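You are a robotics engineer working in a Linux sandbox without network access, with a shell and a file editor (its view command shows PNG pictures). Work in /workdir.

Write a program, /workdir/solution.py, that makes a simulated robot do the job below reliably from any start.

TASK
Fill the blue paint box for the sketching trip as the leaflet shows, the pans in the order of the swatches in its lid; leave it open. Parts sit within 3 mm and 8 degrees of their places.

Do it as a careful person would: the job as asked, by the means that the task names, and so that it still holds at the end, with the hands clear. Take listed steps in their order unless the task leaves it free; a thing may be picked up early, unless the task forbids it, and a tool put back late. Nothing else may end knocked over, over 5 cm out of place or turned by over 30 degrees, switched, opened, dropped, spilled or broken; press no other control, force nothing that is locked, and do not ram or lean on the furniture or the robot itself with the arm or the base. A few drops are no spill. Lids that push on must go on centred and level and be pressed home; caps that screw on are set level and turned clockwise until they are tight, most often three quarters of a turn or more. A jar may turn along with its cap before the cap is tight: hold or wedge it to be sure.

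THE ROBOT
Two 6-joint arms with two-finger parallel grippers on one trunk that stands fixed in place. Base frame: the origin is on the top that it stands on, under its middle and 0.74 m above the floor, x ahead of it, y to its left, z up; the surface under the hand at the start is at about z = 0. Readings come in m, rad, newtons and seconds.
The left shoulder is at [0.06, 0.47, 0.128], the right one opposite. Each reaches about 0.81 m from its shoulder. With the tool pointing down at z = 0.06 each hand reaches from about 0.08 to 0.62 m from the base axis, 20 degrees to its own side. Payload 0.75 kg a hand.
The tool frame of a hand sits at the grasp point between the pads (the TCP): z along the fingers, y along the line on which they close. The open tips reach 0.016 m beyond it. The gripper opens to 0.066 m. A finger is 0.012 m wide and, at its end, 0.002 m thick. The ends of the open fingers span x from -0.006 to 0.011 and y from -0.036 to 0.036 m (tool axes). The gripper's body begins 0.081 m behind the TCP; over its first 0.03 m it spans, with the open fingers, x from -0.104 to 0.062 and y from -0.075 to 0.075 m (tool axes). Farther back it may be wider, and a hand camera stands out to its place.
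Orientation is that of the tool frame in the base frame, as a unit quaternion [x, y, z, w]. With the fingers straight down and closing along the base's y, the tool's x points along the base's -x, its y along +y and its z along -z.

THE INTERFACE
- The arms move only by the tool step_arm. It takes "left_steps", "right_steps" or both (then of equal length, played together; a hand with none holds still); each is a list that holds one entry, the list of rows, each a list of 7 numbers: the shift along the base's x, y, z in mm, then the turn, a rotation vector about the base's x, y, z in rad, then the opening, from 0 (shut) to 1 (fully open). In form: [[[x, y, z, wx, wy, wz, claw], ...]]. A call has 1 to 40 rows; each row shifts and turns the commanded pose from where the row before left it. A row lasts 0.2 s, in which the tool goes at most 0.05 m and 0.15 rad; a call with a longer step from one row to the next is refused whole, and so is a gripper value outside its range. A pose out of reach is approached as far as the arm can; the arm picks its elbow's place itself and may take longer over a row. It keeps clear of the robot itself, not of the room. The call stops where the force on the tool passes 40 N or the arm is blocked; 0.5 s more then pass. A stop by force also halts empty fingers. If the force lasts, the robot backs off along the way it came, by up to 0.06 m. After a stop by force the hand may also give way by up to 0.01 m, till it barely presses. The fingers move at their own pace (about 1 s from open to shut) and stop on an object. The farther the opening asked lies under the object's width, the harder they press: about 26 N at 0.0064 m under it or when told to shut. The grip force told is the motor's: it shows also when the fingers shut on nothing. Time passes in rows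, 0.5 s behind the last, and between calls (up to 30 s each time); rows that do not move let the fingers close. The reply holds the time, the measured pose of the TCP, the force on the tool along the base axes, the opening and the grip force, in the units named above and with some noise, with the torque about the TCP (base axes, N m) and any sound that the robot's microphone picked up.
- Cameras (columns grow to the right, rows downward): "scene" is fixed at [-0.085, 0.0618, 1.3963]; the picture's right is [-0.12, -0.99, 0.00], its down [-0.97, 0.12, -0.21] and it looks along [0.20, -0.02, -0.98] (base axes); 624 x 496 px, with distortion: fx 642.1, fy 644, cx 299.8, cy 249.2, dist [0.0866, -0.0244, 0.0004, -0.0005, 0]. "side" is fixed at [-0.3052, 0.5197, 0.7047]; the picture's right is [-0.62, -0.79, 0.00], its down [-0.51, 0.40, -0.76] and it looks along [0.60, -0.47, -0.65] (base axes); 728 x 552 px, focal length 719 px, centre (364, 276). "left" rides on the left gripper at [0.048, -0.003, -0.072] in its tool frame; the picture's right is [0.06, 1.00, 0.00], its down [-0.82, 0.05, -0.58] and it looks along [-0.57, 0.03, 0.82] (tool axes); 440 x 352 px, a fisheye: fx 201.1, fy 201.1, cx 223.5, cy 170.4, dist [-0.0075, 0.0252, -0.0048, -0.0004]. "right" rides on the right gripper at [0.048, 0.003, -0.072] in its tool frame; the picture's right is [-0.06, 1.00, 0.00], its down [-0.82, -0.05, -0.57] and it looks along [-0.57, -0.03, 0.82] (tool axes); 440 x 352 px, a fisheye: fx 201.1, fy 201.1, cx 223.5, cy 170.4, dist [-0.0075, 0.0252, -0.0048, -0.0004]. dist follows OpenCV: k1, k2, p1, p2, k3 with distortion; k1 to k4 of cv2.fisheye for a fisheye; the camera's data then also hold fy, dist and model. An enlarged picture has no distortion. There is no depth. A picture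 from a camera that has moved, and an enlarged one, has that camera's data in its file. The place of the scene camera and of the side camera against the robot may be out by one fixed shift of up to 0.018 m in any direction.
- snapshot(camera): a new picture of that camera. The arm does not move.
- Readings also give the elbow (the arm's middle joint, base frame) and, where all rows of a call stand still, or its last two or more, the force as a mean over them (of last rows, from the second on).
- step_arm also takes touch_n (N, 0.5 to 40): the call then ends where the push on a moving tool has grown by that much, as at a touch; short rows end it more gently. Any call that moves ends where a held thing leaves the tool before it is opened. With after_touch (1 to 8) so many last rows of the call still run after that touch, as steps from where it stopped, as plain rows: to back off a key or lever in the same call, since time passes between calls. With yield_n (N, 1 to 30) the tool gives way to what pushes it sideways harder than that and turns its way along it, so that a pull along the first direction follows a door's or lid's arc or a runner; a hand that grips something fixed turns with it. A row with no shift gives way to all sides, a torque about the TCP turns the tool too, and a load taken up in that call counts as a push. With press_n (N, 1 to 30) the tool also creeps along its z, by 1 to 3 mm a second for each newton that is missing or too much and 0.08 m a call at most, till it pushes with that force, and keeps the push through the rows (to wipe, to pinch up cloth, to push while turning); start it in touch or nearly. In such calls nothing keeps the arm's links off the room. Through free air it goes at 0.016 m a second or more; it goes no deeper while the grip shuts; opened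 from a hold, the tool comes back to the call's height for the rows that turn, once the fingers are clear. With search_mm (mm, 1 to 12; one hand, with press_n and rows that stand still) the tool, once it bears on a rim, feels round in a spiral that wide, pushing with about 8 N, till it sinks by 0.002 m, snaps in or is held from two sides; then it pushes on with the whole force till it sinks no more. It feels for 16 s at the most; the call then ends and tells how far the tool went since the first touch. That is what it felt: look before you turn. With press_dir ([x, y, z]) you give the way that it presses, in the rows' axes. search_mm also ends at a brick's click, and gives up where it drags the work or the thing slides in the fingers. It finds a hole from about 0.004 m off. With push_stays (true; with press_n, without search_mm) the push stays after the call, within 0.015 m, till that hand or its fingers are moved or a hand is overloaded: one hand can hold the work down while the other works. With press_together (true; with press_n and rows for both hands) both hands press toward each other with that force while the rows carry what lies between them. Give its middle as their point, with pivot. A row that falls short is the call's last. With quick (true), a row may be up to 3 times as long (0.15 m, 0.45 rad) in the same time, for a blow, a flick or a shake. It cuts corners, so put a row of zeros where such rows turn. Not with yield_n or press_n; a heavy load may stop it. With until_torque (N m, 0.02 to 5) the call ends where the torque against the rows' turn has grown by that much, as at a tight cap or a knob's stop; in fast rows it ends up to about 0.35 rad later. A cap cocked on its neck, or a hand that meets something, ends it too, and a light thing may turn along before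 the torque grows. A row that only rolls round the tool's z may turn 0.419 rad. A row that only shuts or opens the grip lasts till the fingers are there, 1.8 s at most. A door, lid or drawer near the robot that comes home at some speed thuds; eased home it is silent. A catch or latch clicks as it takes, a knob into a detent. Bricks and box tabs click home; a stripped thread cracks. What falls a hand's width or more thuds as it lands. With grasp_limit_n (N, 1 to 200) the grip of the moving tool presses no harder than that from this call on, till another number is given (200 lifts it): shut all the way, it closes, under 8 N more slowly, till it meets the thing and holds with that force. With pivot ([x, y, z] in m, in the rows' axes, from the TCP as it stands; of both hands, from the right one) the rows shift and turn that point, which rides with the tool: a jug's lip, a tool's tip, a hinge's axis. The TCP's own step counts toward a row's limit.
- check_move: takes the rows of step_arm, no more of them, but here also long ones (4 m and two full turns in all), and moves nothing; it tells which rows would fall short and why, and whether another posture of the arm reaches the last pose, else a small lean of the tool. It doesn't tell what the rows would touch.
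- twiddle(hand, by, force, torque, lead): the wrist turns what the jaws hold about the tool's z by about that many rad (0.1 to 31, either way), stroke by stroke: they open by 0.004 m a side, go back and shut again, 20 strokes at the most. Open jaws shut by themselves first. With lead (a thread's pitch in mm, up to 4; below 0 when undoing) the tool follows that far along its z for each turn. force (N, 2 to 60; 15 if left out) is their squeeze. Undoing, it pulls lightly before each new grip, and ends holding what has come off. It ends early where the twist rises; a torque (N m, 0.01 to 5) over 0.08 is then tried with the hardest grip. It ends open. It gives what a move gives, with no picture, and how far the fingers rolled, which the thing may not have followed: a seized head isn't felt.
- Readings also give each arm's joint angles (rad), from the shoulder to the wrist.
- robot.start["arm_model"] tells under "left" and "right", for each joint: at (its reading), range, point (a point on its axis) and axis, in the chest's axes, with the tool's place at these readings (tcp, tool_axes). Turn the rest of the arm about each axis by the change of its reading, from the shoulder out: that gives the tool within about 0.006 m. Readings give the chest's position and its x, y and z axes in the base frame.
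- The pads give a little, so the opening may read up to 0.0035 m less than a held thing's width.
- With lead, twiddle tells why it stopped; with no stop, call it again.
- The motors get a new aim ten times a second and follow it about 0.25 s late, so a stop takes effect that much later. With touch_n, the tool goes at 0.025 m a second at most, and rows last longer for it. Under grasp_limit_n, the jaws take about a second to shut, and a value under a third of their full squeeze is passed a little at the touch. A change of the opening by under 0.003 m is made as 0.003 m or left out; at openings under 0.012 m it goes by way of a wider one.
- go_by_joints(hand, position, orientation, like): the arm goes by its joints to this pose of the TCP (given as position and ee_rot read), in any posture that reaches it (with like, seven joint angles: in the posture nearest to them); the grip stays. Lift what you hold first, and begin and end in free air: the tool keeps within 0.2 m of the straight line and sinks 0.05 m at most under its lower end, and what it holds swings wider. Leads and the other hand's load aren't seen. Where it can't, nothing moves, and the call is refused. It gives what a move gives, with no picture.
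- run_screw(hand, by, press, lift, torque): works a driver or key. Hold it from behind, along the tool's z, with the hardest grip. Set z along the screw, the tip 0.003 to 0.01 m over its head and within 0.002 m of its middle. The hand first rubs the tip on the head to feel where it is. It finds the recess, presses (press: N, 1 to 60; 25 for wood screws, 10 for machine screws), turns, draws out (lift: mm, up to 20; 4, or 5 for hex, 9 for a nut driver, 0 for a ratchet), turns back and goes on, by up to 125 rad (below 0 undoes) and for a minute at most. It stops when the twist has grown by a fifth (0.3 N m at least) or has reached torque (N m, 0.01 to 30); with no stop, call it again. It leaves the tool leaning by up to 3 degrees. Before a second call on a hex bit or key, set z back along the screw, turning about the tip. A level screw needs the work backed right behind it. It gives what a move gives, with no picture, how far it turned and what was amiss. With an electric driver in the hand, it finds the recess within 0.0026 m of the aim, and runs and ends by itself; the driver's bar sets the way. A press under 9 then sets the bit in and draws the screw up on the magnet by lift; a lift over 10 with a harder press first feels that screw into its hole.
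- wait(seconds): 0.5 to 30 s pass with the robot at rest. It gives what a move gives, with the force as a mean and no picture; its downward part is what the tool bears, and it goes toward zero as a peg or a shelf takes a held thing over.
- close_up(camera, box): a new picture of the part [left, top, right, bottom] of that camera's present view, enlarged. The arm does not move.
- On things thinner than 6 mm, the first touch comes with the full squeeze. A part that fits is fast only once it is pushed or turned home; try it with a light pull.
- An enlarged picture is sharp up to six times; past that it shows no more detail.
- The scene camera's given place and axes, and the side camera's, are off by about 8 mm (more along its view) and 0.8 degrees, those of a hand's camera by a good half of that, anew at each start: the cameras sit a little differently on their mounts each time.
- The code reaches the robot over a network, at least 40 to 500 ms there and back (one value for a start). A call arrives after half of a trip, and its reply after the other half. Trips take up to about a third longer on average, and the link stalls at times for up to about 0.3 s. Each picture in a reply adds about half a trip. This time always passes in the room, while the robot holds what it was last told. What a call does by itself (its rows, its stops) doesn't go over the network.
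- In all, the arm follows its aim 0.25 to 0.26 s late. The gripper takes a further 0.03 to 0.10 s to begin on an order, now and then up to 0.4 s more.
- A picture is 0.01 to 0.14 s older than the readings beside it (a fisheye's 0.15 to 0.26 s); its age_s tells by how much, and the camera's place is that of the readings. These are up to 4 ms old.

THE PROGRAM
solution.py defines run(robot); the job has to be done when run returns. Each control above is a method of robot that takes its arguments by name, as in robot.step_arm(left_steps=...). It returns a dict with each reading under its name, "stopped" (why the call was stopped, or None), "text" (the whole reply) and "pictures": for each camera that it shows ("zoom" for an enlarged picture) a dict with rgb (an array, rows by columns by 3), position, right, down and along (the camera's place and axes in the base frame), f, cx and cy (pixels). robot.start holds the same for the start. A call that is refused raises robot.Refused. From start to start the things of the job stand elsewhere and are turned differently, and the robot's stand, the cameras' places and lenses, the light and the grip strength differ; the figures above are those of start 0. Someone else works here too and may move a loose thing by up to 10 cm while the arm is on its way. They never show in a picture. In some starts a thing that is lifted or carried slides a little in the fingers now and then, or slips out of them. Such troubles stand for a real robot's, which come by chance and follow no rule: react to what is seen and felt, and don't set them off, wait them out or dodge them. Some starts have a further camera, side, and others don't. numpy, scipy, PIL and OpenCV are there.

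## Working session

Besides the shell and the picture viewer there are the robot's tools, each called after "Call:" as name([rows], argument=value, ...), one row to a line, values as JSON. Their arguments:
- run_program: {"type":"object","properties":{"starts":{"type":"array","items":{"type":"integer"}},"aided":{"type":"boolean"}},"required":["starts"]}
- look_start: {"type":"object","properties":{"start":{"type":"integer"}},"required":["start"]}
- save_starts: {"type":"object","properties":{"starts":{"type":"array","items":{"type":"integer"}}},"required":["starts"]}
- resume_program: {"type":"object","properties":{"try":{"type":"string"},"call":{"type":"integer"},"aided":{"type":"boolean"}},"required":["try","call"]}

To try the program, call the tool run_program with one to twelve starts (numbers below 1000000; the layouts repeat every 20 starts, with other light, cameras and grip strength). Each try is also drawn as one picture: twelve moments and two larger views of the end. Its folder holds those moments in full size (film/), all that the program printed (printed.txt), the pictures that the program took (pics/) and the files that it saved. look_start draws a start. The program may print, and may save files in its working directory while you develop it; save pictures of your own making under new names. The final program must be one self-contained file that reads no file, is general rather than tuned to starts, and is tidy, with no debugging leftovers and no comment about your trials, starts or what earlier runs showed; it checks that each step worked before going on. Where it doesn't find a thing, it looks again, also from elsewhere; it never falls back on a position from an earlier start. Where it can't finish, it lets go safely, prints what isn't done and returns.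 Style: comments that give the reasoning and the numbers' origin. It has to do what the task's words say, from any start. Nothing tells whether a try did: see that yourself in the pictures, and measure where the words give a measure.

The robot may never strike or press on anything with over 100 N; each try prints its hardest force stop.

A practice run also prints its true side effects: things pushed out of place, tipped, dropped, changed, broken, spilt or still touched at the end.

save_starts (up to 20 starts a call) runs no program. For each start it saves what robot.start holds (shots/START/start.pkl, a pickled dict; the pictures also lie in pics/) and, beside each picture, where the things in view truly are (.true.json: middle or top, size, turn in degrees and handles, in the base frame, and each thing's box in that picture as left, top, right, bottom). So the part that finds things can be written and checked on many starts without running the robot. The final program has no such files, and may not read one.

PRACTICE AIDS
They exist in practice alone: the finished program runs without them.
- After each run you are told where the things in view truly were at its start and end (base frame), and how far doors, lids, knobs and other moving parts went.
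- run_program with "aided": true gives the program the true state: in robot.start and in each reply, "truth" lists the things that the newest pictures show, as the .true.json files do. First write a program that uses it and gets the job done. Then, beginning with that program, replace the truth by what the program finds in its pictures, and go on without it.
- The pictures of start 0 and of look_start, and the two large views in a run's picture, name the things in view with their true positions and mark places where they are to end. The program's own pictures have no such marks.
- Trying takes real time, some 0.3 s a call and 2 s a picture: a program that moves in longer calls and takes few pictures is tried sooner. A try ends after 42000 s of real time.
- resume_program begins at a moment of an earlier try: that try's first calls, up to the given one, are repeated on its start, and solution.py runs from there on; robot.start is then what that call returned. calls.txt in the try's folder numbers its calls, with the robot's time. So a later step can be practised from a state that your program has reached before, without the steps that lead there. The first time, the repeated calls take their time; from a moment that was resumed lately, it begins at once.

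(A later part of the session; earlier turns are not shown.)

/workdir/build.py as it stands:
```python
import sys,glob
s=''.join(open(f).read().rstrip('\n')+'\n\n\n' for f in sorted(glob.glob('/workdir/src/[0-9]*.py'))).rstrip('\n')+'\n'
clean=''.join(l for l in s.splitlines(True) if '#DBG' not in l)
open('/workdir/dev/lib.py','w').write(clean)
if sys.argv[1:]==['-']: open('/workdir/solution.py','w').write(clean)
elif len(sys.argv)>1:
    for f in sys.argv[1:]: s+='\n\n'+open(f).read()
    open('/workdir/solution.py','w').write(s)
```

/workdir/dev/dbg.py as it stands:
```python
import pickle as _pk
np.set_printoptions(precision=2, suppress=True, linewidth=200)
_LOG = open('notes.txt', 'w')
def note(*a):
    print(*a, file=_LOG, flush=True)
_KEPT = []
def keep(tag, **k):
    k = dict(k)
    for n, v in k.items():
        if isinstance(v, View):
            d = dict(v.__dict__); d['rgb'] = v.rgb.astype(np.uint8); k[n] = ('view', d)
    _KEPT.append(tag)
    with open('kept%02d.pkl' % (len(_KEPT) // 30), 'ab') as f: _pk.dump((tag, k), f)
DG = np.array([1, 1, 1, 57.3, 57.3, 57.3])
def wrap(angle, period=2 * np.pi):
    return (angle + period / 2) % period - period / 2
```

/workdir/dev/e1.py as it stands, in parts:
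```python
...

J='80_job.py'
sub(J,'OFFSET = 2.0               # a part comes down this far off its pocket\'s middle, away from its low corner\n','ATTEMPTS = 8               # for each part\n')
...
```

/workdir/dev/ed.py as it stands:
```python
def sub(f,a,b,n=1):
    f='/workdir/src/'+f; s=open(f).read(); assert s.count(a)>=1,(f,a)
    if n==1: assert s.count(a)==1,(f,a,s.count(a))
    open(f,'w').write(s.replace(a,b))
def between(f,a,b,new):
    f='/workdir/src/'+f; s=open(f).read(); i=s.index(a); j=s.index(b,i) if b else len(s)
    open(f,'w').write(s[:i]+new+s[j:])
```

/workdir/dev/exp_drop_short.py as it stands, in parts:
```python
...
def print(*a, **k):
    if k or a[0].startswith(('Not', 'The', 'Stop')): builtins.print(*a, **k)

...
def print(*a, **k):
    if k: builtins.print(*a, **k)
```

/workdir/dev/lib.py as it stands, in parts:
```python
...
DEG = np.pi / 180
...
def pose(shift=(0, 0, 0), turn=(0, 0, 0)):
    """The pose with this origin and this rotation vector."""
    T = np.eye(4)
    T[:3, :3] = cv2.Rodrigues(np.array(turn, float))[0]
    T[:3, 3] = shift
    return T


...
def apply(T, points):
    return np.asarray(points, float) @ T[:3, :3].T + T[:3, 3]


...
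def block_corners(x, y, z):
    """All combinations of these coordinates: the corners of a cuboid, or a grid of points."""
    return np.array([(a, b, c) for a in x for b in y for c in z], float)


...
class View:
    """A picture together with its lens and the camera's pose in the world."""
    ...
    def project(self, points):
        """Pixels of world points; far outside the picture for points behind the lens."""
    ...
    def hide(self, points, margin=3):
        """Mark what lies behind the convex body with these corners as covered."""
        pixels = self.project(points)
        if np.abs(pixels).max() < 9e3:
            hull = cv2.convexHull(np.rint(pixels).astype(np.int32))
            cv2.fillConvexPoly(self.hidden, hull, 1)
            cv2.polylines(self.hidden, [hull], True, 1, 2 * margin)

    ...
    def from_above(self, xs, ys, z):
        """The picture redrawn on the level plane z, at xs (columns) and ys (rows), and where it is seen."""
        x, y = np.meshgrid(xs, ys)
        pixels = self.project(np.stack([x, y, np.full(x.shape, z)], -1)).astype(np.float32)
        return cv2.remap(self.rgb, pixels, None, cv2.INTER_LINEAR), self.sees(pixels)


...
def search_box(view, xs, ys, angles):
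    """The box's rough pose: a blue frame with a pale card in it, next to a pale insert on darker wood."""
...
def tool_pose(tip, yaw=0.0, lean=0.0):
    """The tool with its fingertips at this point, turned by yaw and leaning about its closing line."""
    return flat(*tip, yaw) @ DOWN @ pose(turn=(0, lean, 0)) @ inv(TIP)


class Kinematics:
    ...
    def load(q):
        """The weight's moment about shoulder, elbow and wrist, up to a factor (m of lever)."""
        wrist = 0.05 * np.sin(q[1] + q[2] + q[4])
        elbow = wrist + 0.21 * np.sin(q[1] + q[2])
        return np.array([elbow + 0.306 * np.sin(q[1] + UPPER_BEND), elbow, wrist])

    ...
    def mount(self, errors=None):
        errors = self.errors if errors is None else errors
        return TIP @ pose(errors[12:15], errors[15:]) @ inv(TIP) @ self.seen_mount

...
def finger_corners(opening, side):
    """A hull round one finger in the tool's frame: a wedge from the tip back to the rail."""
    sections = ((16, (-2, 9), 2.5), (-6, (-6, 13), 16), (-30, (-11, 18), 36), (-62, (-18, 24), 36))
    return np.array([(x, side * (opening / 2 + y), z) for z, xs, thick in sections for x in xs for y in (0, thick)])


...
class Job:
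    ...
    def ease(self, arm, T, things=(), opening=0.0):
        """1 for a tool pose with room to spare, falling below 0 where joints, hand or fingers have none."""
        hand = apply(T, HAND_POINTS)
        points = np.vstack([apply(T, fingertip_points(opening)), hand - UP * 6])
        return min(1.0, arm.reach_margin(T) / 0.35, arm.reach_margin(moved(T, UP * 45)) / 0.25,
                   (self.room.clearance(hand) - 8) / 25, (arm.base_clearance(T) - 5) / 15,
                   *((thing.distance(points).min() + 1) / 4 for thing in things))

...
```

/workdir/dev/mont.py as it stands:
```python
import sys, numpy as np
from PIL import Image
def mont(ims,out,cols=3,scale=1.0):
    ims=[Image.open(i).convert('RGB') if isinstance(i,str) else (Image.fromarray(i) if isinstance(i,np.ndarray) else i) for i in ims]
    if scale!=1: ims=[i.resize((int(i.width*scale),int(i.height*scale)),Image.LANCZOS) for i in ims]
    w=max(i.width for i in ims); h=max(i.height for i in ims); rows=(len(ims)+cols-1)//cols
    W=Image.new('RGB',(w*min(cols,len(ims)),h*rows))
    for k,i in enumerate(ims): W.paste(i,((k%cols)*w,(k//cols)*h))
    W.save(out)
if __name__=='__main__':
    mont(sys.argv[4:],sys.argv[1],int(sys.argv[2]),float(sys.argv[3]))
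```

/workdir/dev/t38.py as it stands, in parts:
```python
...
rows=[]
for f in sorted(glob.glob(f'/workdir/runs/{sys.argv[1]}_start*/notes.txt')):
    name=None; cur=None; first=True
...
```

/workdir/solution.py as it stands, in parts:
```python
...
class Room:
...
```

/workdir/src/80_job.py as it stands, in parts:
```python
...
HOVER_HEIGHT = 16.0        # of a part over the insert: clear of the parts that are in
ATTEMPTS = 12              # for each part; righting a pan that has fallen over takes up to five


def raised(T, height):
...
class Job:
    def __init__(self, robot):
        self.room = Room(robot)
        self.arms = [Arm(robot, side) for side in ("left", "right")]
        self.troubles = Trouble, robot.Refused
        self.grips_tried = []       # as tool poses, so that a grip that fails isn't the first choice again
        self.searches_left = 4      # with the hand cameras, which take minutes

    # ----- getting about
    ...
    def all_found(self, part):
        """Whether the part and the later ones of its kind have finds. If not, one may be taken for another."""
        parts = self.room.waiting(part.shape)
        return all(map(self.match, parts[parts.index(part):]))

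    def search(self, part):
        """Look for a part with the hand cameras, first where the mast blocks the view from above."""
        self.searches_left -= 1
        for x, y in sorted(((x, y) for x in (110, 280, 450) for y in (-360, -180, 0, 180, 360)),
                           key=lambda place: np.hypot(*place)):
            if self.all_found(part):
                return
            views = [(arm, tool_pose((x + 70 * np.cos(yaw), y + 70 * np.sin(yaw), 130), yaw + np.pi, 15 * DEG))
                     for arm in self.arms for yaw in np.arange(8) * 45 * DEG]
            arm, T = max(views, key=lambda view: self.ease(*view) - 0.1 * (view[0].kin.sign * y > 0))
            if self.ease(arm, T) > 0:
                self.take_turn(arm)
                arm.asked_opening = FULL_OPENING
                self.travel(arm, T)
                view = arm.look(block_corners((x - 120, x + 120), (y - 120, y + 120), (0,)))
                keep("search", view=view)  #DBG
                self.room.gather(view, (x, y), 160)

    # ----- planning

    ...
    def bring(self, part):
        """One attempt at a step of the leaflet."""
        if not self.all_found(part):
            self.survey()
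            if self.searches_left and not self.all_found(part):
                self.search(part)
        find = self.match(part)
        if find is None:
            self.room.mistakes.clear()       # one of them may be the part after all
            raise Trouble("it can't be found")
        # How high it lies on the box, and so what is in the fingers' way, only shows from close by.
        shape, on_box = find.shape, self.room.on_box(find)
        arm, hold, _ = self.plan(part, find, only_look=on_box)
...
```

View /workdir/dev/m.png

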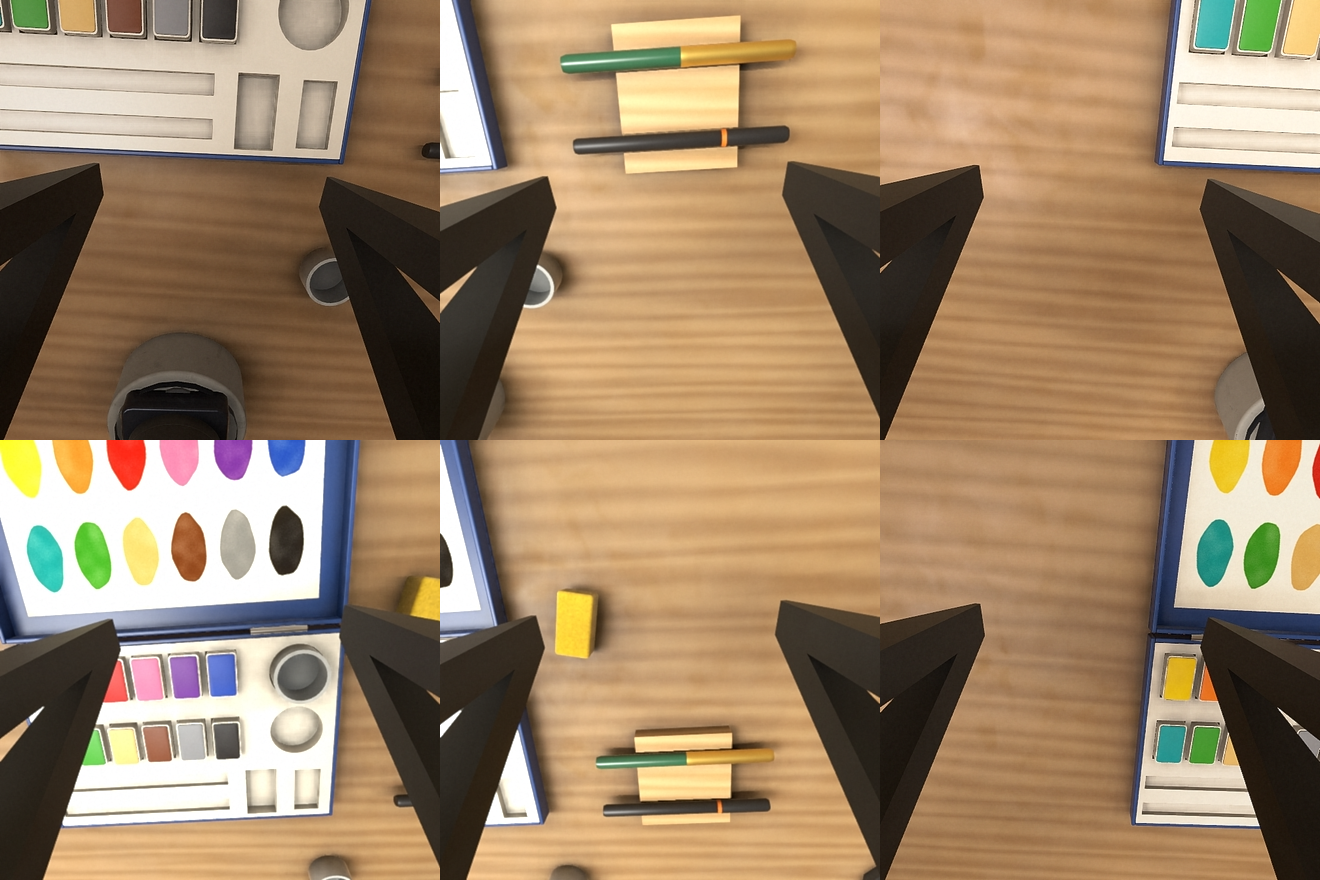

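```bash
cd /workdir/dev; cat > t75.py <<'EOF'
from lib import *
import pickle,sys
from mont import mont
class R:
    Refused=KeyError
    def __init__(s,k): s.start=pickle.load(open(f'/workdir/shots/{k}/start.pkl','rb'))
def setup(k):
    job=Job(R(k)); v=View(job.room.robot.start['pictures']['scene'])
    job.room.box=search_box(v,np.arange(-100,700,4.0),np.arange(-450,450,4.0),np.arange(-120,-60,3)*DEG)
    job.room.leaflet=job.room.box@pose((0,240,-17)); return job
def synth(arm,T,x,y):
    L=arm.lens; L.camera=T@arm.kin.mount(); L.hidden[:]=0
    px=np.clip(L.project(block_corners((x-120,x+120),(y-120,y+120),(0,))),(90,15),(355,260))
    a,b=np.rint(px.min(0)-6).astype(int),np.rint(px.max(0)+6).astype(int)
    L.hidden[:]=1; L.hidden[a[1]:b[1],a[0]:b[0]]=0
    for s in(-1,1): L.hide(apply(T,finger_corners(66,s)),1)
    return L
xs,ys=np.arange(-60,620,2.),np.arange(-560,560,2.)
def cover(job,places):
    small=np.zeros((len(ys),len(xs))); pens=np.zeros((4,)+small.shape); n=0
    for x,y in places:
        views=[(arm,tool_pose((x+70*np.cos(yaw),y+70*np.sin(yaw),130),yaw+np.pi,15*DEG)) for arm in job.arms for yaw in np.arange(8)*45*DEG]
        arm,T=max(views,key=lambda view:job.ease(*view)-0.1*(view[0].kin.sign*y>0))
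        if job.ease(arm,T)<=0: continue
        n+=1; seen=synth(arm,T,x,y).from_above(xs,ys,15)[1].astype(np.uint8)
        small+=cv2.erode(seen,cv2.getStructuringElement(cv2.MORPH_ELLIPSE,(23,23)))
        for i in range(4):
            k=np.zeros((71,71),np.uint8); d=np.rint(32*np.array([np.cos(i*np.pi/4),np.sin(i*np.pi/4)])).astype(int)
            cv2.line(k,tuple((35-d).tolist()),tuple((35+d).tolist()),1,6); pens[i]+=cv2.erode(seen,k)
    print(n,'views')
    im=np.stack([np.minimum(small,2)*127,np.minimum(small,2)*127,(pens>0).sum(0)*63],-1).astype(np.uint8)
    for cx,cy,r in((0,0,48),(60,470,105),(60,-470,105)): cv2.circle(im,((cx+60)//2,(cy+560)//2),r//2,(255,0,0),1)
    return im.transpose(1,0,2)[::-1,::-1].copy()
if __name__=='__main__':
    job=setup(5)
    mont([cover(job,[(x,y) for x in(110,280,450) for y in range(-360,361,180)]),
          cover(job,[(x,y) for x in(110,280,450) for y in range(-450,451,90)]),
          cover(job,[(x-30,y+45) for x in(110,280,450) for y in range(-450,451,90)]),
          cover(job,[(x-20*k,y+22*k) for k in range(4) for x in(110,280,450) for y in range(-450,451,90)])],'m.png',2,1.0)
EOF
time python3 t75.py
```

```text
12 views
28 views
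26 views
110 views
real	0m9.653s
user	0m8.326s
sys	0m1.901s
```

View /workdir/dev/m.png

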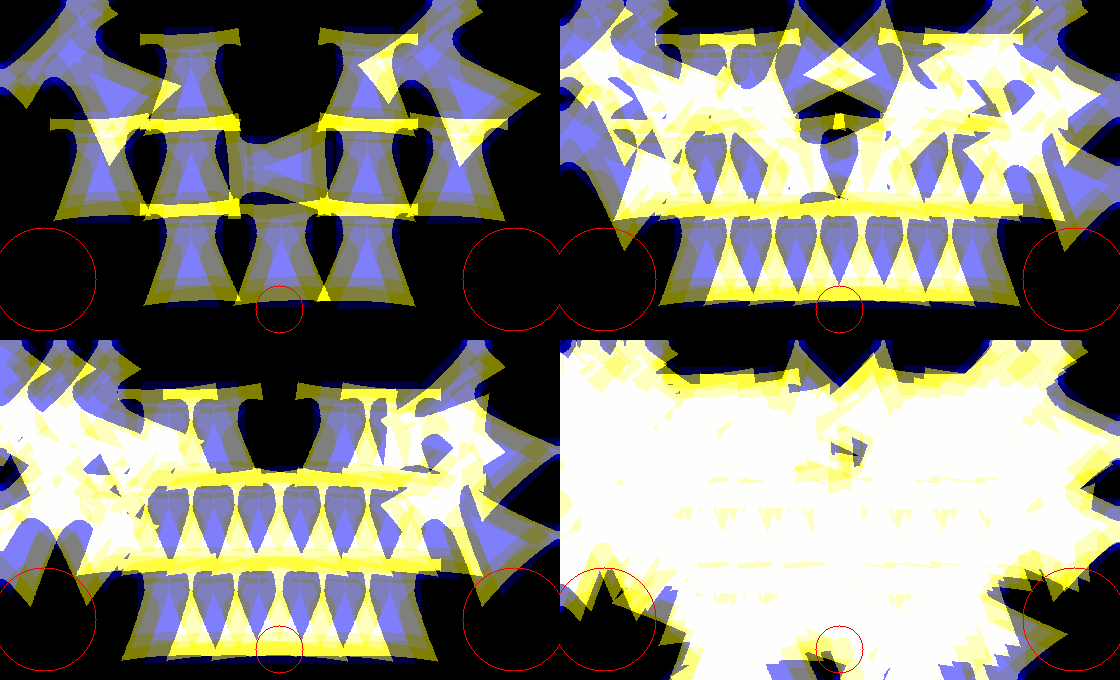

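```bash
cd /workdir/dev && cat > /tmp/e.py <<'EOF'
from ed import *
sub('80_job.py','''        self.searches_left = 4      # with the hand cameras, which take minutes
''','''        self.searches = self.vain_searches = 0       # with the hand cameras
''')
sub('80_job.py','''ATTEMPTS = 12              # for each part; righting a pan that has fallen over takes up to five
''','''ATTEMPTS = 12              # for each part; righting a pan that has fallen over takes up to five
VAIN_SEARCHES = 4          # in all; by then the hand cameras have seen each place from several sides
''')
between('80_job.py','    def search(self, part):','            if self.all_found(part):',
'''    def search(self, part):
        """Look for a part with the hand cameras, first where the mast blocks the view from above.

        Between the fingers, 135 mm of the table are in sight, so with views 90 mm apart, one shows
        all of a cup. Each search looks from other places than the ones before.
        """
        shift = 34 * self.searches % 90
        self.searches += 1
        places = [(x - shift / 2, y + shift) for x in (110, 280, 450) for y in range(-450, 451, 90)]
        for x, y in sorted(places, key=lambda place: np.hypot(*place)):
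''')
sub('80_job.py','''                self.room.gather(view, (x, y), 160)
''','''                self.room.gather(view, (x, y), 160)
        self.vain_searches += not self.all_found(part)
''')
sub('80_job.py','if self.searches_left and not','if self.vain_searches < VAIN_SEARCHES and not')
EOF
PYTHONPATH=. python3 /tmp/e.py && cat > exp_blind.py <<'EOF'
# harness: the scene camera's survey sees nothing at x < 200 or y < -60
_gather = Room.gather
def gather(self, view, centre, radius):
    if view.camera[2, 3] > 1000:
        view.hide(block_corners((-150, 200), (-650, 650), (0,)))
        view.hide(block_corners((-150, 750), (-650, -60), (0,)))
        return _gather(self, view, centre, radius)
    before = list(self.finds); _gather(self, view, centre, radius)
    note("   search", centre, [(f.shape.name, round(float(f.score), 2), f.pose[:2, 3].round().tolist()) for f in self.finds if f not in before])
Room.gather = gather
EOF
cd .. && python3 build.py dev/dbg.py dev/exp_blind.py
```

```text
(no output)
```

Call:
run_program(starts=[65,3,8,13,14,17], aided=true)

```text
start 65: the program ran to its end; ended at 1395 s after 750 calls; force stops 0; side effects: none; picture: runs/036_start65/film.png
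truly, at the start (base frame, m): blue paint box middle [0.26, 0.01, 0.008], turned -90.0 degrees; large yellow paint pan middle [0.102, 0.286, 0.006], turned 145.0 degrees; large orange paint pan middle [0.245, 0.227, 0.006], turned -74.0 degrees; large red paint pan middle [0.299, 0.389, 0.006], turned 37.0 degrees; large pink paint pan middle [0.359, 0.205, 0.006], turned 141.0 degrees; large purple paint pan middle [0.143, -0.025, 0.006], turned -12.0 degrees; large blue paint pan middle [0.06, 0.067, 0.006], turned 6.0 degrees; large teal paint pan middle [0.223, 0.36, 0.006], turned 5.0 degrees; large green paint pan middle [0.297, 0.26, 0.006], turned 167.0 degrees; large beige paint pan middle [0.456, 0.167, 0.006], turned -21.0 degrees; large brown paint pan middle [0.214, 0.311, 0.006], turned -159.0 degrees; large grey paint pan middle [0.268, 0.174, 0.006], turned 158.0 degrees; large black paint pan middle [0.108, 0.083, 0.006], turned 140.0 degrees; little water cup middle [0.289, -0.345, 0.011], turned 0.0 degrees; little water cup middle [0.108, -0.102, 0.011], turned 95.0 degrees; blotting block middle [0.341, -0.147, 0.01], turned -102.0 degrees
truly, at the end (base frame, m): blue paint box middle [0.26, 0.012, 0.008], turned -90.0 degrees; large yellow paint pan middle [0.31, 0.102, 0.018], turned -90.0 degrees; large orange paint pan middle [0.31, 0.078, 0.018], turned 91.0 degrees; large red paint pan middle [0.31, 0.054, 0.018], turned -90.0 degrees; large pink paint pan middle [0.31, 0.03, 0.018], turned -90.0 degrees; large purple paint pan middle [0.31, 0.006, 0.018], turned 90.0 degrees; large blue paint pan middle [0.31, -0.018, 0.018], turned 90.0 degrees; large teal paint pan middle [0.262, 0.102, 0.018], turned -90.0 degrees; large green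 paint pan middle [0.262, 0.078, 0.018], turned -90.0 degrees; large beige paint pan middle [0.262, 0.054, 0.018], turned 90.0 degrees; large brown paint pan middle [0.262, 0.03, 0.018], turned 90.0 degrees; large grey paint pan middle [0.262, 0.006, 0.018], turned -90.0 degrees; large black paint pan middle [0.262, -0.019, 0.018], turned -90.0 degrees; little water cup middle [0.265, -0.069, 0.017], turned -29.0 degrees; little water cup middle [0.309, -0.068, 0.017], turned 9.0 degrees; blotting block middle [0.213, -0.043, 0.018], turned -90.0 degrees
The paint box is filled.

start 3: the program ran to its end; ended at 1368 s after 723 calls; force stops 0; side effects: none; picture: runs/036_start3/film.png
truly, at the start (base frame, m): blue paint box middle [0.31, 0.042, 0.008], turned -89.0 degrees; large yellow paint pan middle [0.248, -0.123, 0.006], turned 30.0 degrees; large orange paint pan middle [0.307, 0.362, 0.006], turned 64.0 degrees; large red paint pan middle [0.235, 0.225, 0.006], turned -135.0 degrees; large pink paint pan middle [0.292, 0.434, 0.006], turned -178.0 degrees; large purple paint pan middle [0.389, 0.214, 0.006], turned -55.0 degrees; large blue paint pan middle [0.456, 0.207, 0.006], turned -22.0 degrees; large teal paint pan middle [0.422, 0.295, 0.006], turned 85.0 degrees; large green paint pan middle [0.491, 0.366, 0.006], turned 63.0 degrees; large beige paint pan middle [0.362, 0.505, 0.006], turned 48.0 degrees; large brown paint pan middle [0.399, 0.454, 0.006], turned -141.0 degrees; large grey paint pan middle [0.303, 0.308, 0.006], turned -28.0 degrees; large black paint pan middle [0.192, 0.075, 0.006], turned -155.0 degrees; little water cup middle [0.087, -0.122, 0.011], turned -71.0 degrees; little water cup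 middle [0.11, -0.001, 0.011], turned 38.0 degrees; blotting block middle [0.411, -0.115, 0.01], turned -69.0 degrees
truly, at the end (base frame, m): blue paint box middle [0.311, 0.044, 0.008], turned -89.0 degrees; large yellow paint pan middle [0.36, 0.134, 0.018], turned -90.0 degrees; large orange paint pan middle [0.36, 0.11, 0.018], turned -89.0 degrees; large red paint pan middle [0.361, 0.086, 0.018], turned 91.0 degrees; large pink paint pan middle [0.361, 0.063, 0.018], turned 90.0 degrees; large purple paint pan middle [0.361, 0.038, 0.018], turned 90.0 degrees; large blue paint pan middle [0.361, 0.015, 0.018], turned 90.0 degrees; large teal paint pan middle [0.312, 0.134, 0.018], turned -89.0 degrees; large green paint pan middle [0.312, 0.11, 0.018], turned -89.0 degrees; large beige paint pan middle [0.313, 0.086, 0.018], turned -90.0 degrees; large brown paint pan middle [0.313, 0.062, 0.018], turned 90.0 degrees; large grey paint pan middle [0.313, 0.038, 0.018], turned 91.0 degrees; large black paint pan middle [0.313, 0.014, 0.018], turned 90.0 degrees; little water cup middle [0.315, -0.036, 0.017], turned -102.0 degrees; little water cup middle [0.36, -0.036, 0.017], turned 104.0 degrees; blotting block middle [0.264, -0.011, 0.018], turned 91.0 degrees
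The paint box is filled.

start 8: the program ran to its end; ended at 1965 s after 869 calls; force stops 0; side effects: none; picture: runs/036_start8/film.png
truly, at the start (base frame, m): blue paint box middle [0.26, -0.04, 0.008], turned -90.0 degrees; large yellow paint pan middle [0.141, 0.069, 0.006], turned -178.0 degrees; large orange paint pan middle [0.098, 0.283, 0.006], turned -74.0 degrees; large red paint pan middle [0.149, 0.271, 0.006], turned -105.0 degrees; large pink paint pan middle [0.279, 0.22, 0.006], turned -3.0 degrees; large purple paint pan middle [0.244, 0.281, 0.006], turned -84.0 degrees; large blue paint pan middle [0.45, 0.224, 0.006], turned 161.0 degrees; large teal paint pan middle [0.289, 0.142, 0.006], turned 95.0 degrees; large green paint pan middle [0.219, 0.224, 0.006], turned 150.0 degrees; large beige paint pan middle [0.092, 0.002, 0.006], turned -55.0 degrees; large brown paint pan middle [0.426, 0.109, 0.006], turned -57.0 degrees; large grey paint pan middle [0.372, 0.113, 0.006], turned 147.0 degrees; large black paint pan middle [0.397, 0.272, 0.006], turned 134.0 degrees; little water cup middle [0.057, -0.31, 0.011], turned 173.0 degrees; little water cup middle [0.405, -0.358, 0.011], turned 118.0 degrees; blotting block middle [0.448, -0.455, 0.01], turned -171.0 degrees
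truly, at the end (base frame, m): blue paint box middle [0.26, -0.038, 0.008], turned -90.0 degrees; large yellow paint pan middle [0.31, 0.053, 0.018], turned 90.0 degrees; large orange paint pan middle [0.31, 0.028, 0.018], turned 90.0 degrees; large red paint pan middle [0.31, 0.004, 0.018], turned 90.0 degrees; large pink paint pan middle [0.31, -0.019, 0.018], turned -90.0 degrees; large purple paint pan middle [0.31, -0.043, 0.018], turned -90.0 degrees; large blue paint pan middle [0.31, -0.067, 0.018], turned 90.0 degrees; large teal paint pan middle [0.262, 0.052, 0.018], turned -90.0 degrees; large green paint pan middle [0.262, 0.028, 0.018], turned -90.0 degrees; large beige paint pan middle [0.262, 0.004, 0.018], turned 90.0 degrees; large brown paint pan middle [0.262, -0.019, 0.018], turned -90.0 degrees; large grey paint pan middle [0.262, -0.043, 0.018], turned -90.0 degrees; large black paint pan middle [0.262, -0.067, 0.018], turned 90.0 degrees; little water cup middle [0.308, -0.117, 0.017], turned 83.0 degrees; little water cup middle [0.264, -0.118, 0.017], turned 87.0 degrees; blotting block middle [0.213, -0.091, 0.018], turned 90.0 degrees
The paint box is filled.

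start 13: the program ran to its end; ended at 1106 s after 599 calls; force stops 0; side effects: none; picture: runs/036_start13/film.png
truly, at the start (base frame, m): blue paint box middle [0.183, -0.033, 0.008], turned -103.0 degrees; large yellow paint pan middle [0.139, 0.27, 0.006], turned -106.0 degrees; large orange paint pan middle [0.172, 0.153, 0.006], turned -130.0 degrees; large red paint pan middle [0.359, 0.095, 0.006], turned 140.0 degrees; large pink paint pan middle [0.314, 0.277, 0.006], turned 20.0 degrees; large purple paint pan middle [0.361, 0.366, 0.006], turned 66.0 degrees; large blue paint pan middle [0.061, 0.304, 0.006], turned 158.0 degrees; large teal paint pan middle [0.106, 0.173, 0.006], turned 164.0 degrees; large green paint pan middle [0.276, 0.38, 0.006], turned -41.0 degrees; large beige paint pan middle [0.258, 0.249, 0.006], turned 99.0 degrees; large brown paint pan middle [0.042, 0.248, 0.006], turned -69.0 degrees; large grey paint pan middle [0.366, 0.175, 0.006], turned -101.0 degrees; large black paint pan middle [0.246, 0.135, 0.006], turned 7.0 degrees; little water cup middle [0.027, -0.21, 0.011], turned -7.0 degrees; little water cup middle [0.009, -0.285, 0.011], turned 127.0 degrees; blotting block middle [0.264, -0.356, 0.01], turned 110.0 degrees
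truly, at the end (base frame, m): blue paint box middle [0.183, -0.032, 0.008], turned -103.0 degrees; large yellow paint pan middle [0.252, 0.045, 0.018], turned 77.0 degrees; large orange paint pan middle [0.246, 0.021, 0.018], turned 77.0 degrees; large red paint pan middle [0.242, -0.002, 0.018], turned -103.0 degrees; large pink paint pan middle [0.236, -0.025, 0.018], turned -103.0 degrees; large purple paint pan middle [0.231, -0.049, 0.018], turned -103.0 degrees; large blue paint pan middle [0.225, -0.072, 0.018], turned -103.0 degrees; large teal paint pan middle [0.206, 0.056, 0.018], turned -103.0 degrees; large green paint pan middle [0.2, 0.032, 0.018], turned 77.0 degrees; large beige paint pan middle [0.195, 0.009, 0.018], turned -103.0 degrees; large brown paint pan middle [0.189, -0.014, 0.018], turned 77.0 degrees; large grey paint pan middle [0.184, -0.038, 0.018], turned 76.0 degrees; large black paint pan middle [0.179, -0.061, 0.018], turned -103.0 degrees; little water cup middle [0.168, -0.11, 0.017], turned -57.0 degrees; little water cup middle [0.212, -0.12, 0.017], turned 24.0 degrees; blotting block middle [0.123, -0.074, 0.018], turned -103.0 degrees
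The paint box is filled.

start 14: the program ran to its end; ended at 1508 s after 761 calls; force stops 0; side effects: none; picture: runs/036_start14/film.png
truly, at the start (base frame, m): blue paint box middle [0.213, -0.006, 0.008], turned -88.0 degrees; large yellow paint pan middle [0.194, 0.384, 0.006], turned 51.0 degrees; large orange paint pan middle [0.084, 0.01, 0.006], turned -12.0 degrees; large red paint pan middle [0.34, 0.123, 0.006], turned -99.0 degrees; large pink paint pan middle [0.37, 0.195, 0.006], turned 34.0 degrees; large purple paint pan middle [0.199, 0.236, 0.006], turned -12.0 degrees; large blue paint pan middle [0.221, 0.154, 0.006], turned 153.0 degrees; large teal paint pan middle [0.072, 0.092, 0.006], turned -122.0 degrees; large green paint pan middle [0.323, 0.255, 0.006], turned -175.0 degrees; large beige paint pan middle [0.319, 0.206, 0.006], turned -121.0 degrees; large brown paint pan middle [0.064, 0.274, 0.006], turned -1.0 degrees; large grey paint pan middle [0.401, 0.381, 0.006], turned 151.0 degrees; large black paint pan middle [0.164, 0.313, 0.006], turned 157.0 degrees; little water cup middle [-0.031, -0.2, 0.011], turned -71.0 degrees; little water cup middle [0.346, -0.238, 0.011], turned -71.0 degrees; blotting block middle [-0.016, -0.106, 0.01], turned 43.0 degrees
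truly, at the end (base frame, m): blue paint box middle [0.213, -0.006, 0.008], turned -88.0 degrees; large yellow paint pan middle [0.26, 0.086, 0.018], turned -88.0 degrees; large orange paint pan middle [0.261, 0.062, 0.018], turned -88.0 degrees; large red paint pan middle [0.262, 0.038, 0.018], turned 92.0 degrees; large pink paint pan middle [0.262, 0.014, 0.018], turned -89.0 degrees; large purple paint pan middle [0.263, -0.01, 0.018], turned 91.0 degrees; large blue paint pan middle [0.264, -0.034, 0.018], turned -89.0 degrees; large teal paint pan middle [0.212, 0.084, 0.018], turned 91.0 degrees; large green paint pan middle [0.213, 0.061, 0.018], turned 92.0 degrees; large beige paint pan middle [0.214, 0.036, 0.018], turned 91.0 degrees; large brown paint pan middle [0.214, 0.013, 0.018], turned -88.0 degrees; large grey paint pan middle [0.215, -0.012, 0.018], turned 92.0 degrees; large black paint pan middle [0.216, -0.035, 0.018], turned 91.0 degrees; little water cup middle [0.264, -0.084, 0.017], turned -160.0 degrees; little water cup middle [0.219, -0.086, 0.017], turned -102.0 degrees; blotting block middle [0.166, -0.061, 0.018], turned -88.0 degrees
paint pan 11: it isn't where it was seen
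The paint box is filled.

start 17: the program ran to its end; ended at 1905 s after 857 calls; force stops 0; side effects: none; picture: runs/036_start17/film.png
truly, at the start (base frame, m): blue paint box middle [0.231, -0.045, 0.008], turned -91.0 degrees; large yellow paint pan middle [0.389, 0.199, 0.006], turned -17.0 degrees; large orange paint pan middle [0.435, 0.337, 0.006], turned 132.0 degrees; large red paint pan middle [0.136, 0.202, 0.006], turned 149.0 degrees; large pink paint pan middle [0.255, 0.23, 0.006], turned -116.0 degrees; large purple paint pan middle [0.289, 0.375, 0.006], turned 92.0 degrees; large blue paint pan middle [0.336, 0.253, 0.006], turned 130.0 degrees; large teal paint pan middle [0.485, 0.294, 0.006], turned 14.0 degrees; large green paint pan middle [0.271, 0.307, 0.006], turned 143.0 degrees; large beige paint pan middle [0.191, 0.106, 0.006], turned 85.0 degrees; large brown paint pan middle [0.444, 0.145, 0.006], turned 2.0 degrees; large grey paint pan middle [0.347, 0.143, 0.006], turned -48.0 degrees; large black paint pan middle [0.338, 0.319, 0.006], turned -52.0 degrees; little water cup middle [0.256, -0.399, 0.011], turned -106.0 degrees; little water cup middle [0.41, -0.394, 0.011], turned 171.0 degrees; blotting block middle [0.454, -0.308, 0.01], turned 149.0 degrees
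truly, at the end (base frame, m): blue paint box middle [0.231, -0.039, 0.008], turned -91.0 degrees; large yellow paint pan middle [0.281, 0.05, 0.018], turned 89.0 degrees; large orange paint pan middle [0.281, 0.026, 0.018], turned -91.0 degrees; large red paint pan middle [0.281, 0.002, 0.018], turned -91.0 degrees; large pink paint pan middle [0.281, -0.022, 0.018], turned 89.0 degrees; large purple paint pan middle [0.28, -0.046, 0.018], turned 89.0 degrees; large blue paint pan middle [0.28, -0.07, 0.018], turned -91.0 degrees; large teal paint pan middle [0.234, 0.05, 0.018], turned -91.0 degrees; large green paint pan middle [0.234, 0.027, 0.018], turned 89.0 degrees; large beige paint pan middle [0.233, 0.003, 0.018], turned 89.0 degrees; large brown paint pan middle [0.232, -0.021, 0.018], turned -91.0 degrees; large grey paint pan middle [0.233, -0.045, 0.018], turned -91.0 degrees; large black paint pan middle [0.233, -0.069, 0.018], turned -91.0 degrees; little water cup middle [0.278, -0.119, 0.017], turned 164.0 degrees; little water cup middle [0.234, -0.119, 0.017], turned 138.0 degrees; blotting block middle [0.183, -0.093, 0.018], turned 89.0 degrees
The paint box is filled.
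```

```bash
cd /workdir && python3 build.py - && cp -r src dev/src_037 && cd dev && cat > t76.py <<'EOF'
from viz import *
import glob,sys
ims=[]
for d in sorted(glob.glob(f'/workdir/runs/{sys.argv[1]}_start*')):
    f=max(glob.glob(d+'/pics/*zoom.png'),key=lambda f:int(f.split('/')[-1].split('_')[0]))
    im=cv2.imread(f)[...,::-1]; s=420/im.shape[1]; im=cv2.resize(im,None,fx=s,fy=s,interpolation=cv2.INTER_AREA)
    h=im.shape[0]; im=im[max(0,h//2-175):h//2+175].copy()
    cv2.putText(im,d.split('_start')[1],(4,22),0,.8,(255,0,255),2); ims.append(im)
mont(ims,'m.png',4,1.0)
EOF
python3 t76.py 035; awk 'length>120' ../solution.py | wc -l
```

```text
0
```

View /workdir/dev/m.png

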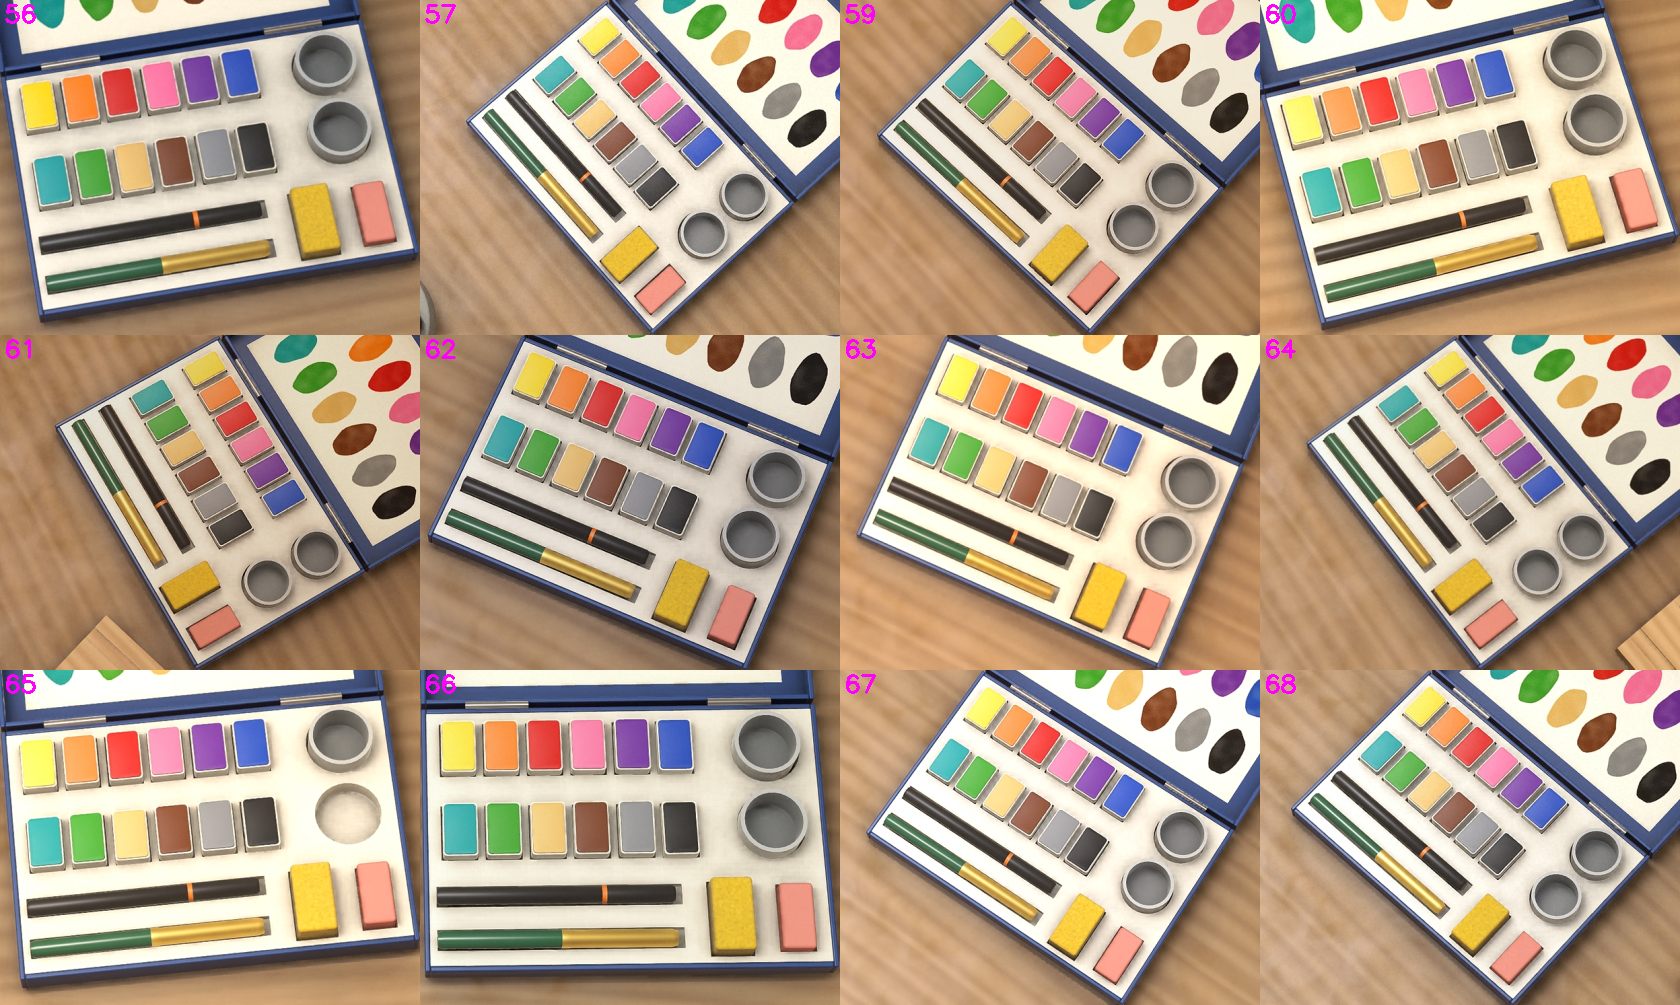

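```bash
cd /workdir && md5sum solution.py && grep -c "DBG\|note(\|keep(" solution.py
```

```text
5f37a56476fc93ee92c9ebe88c1d6183  solution.py
0
```

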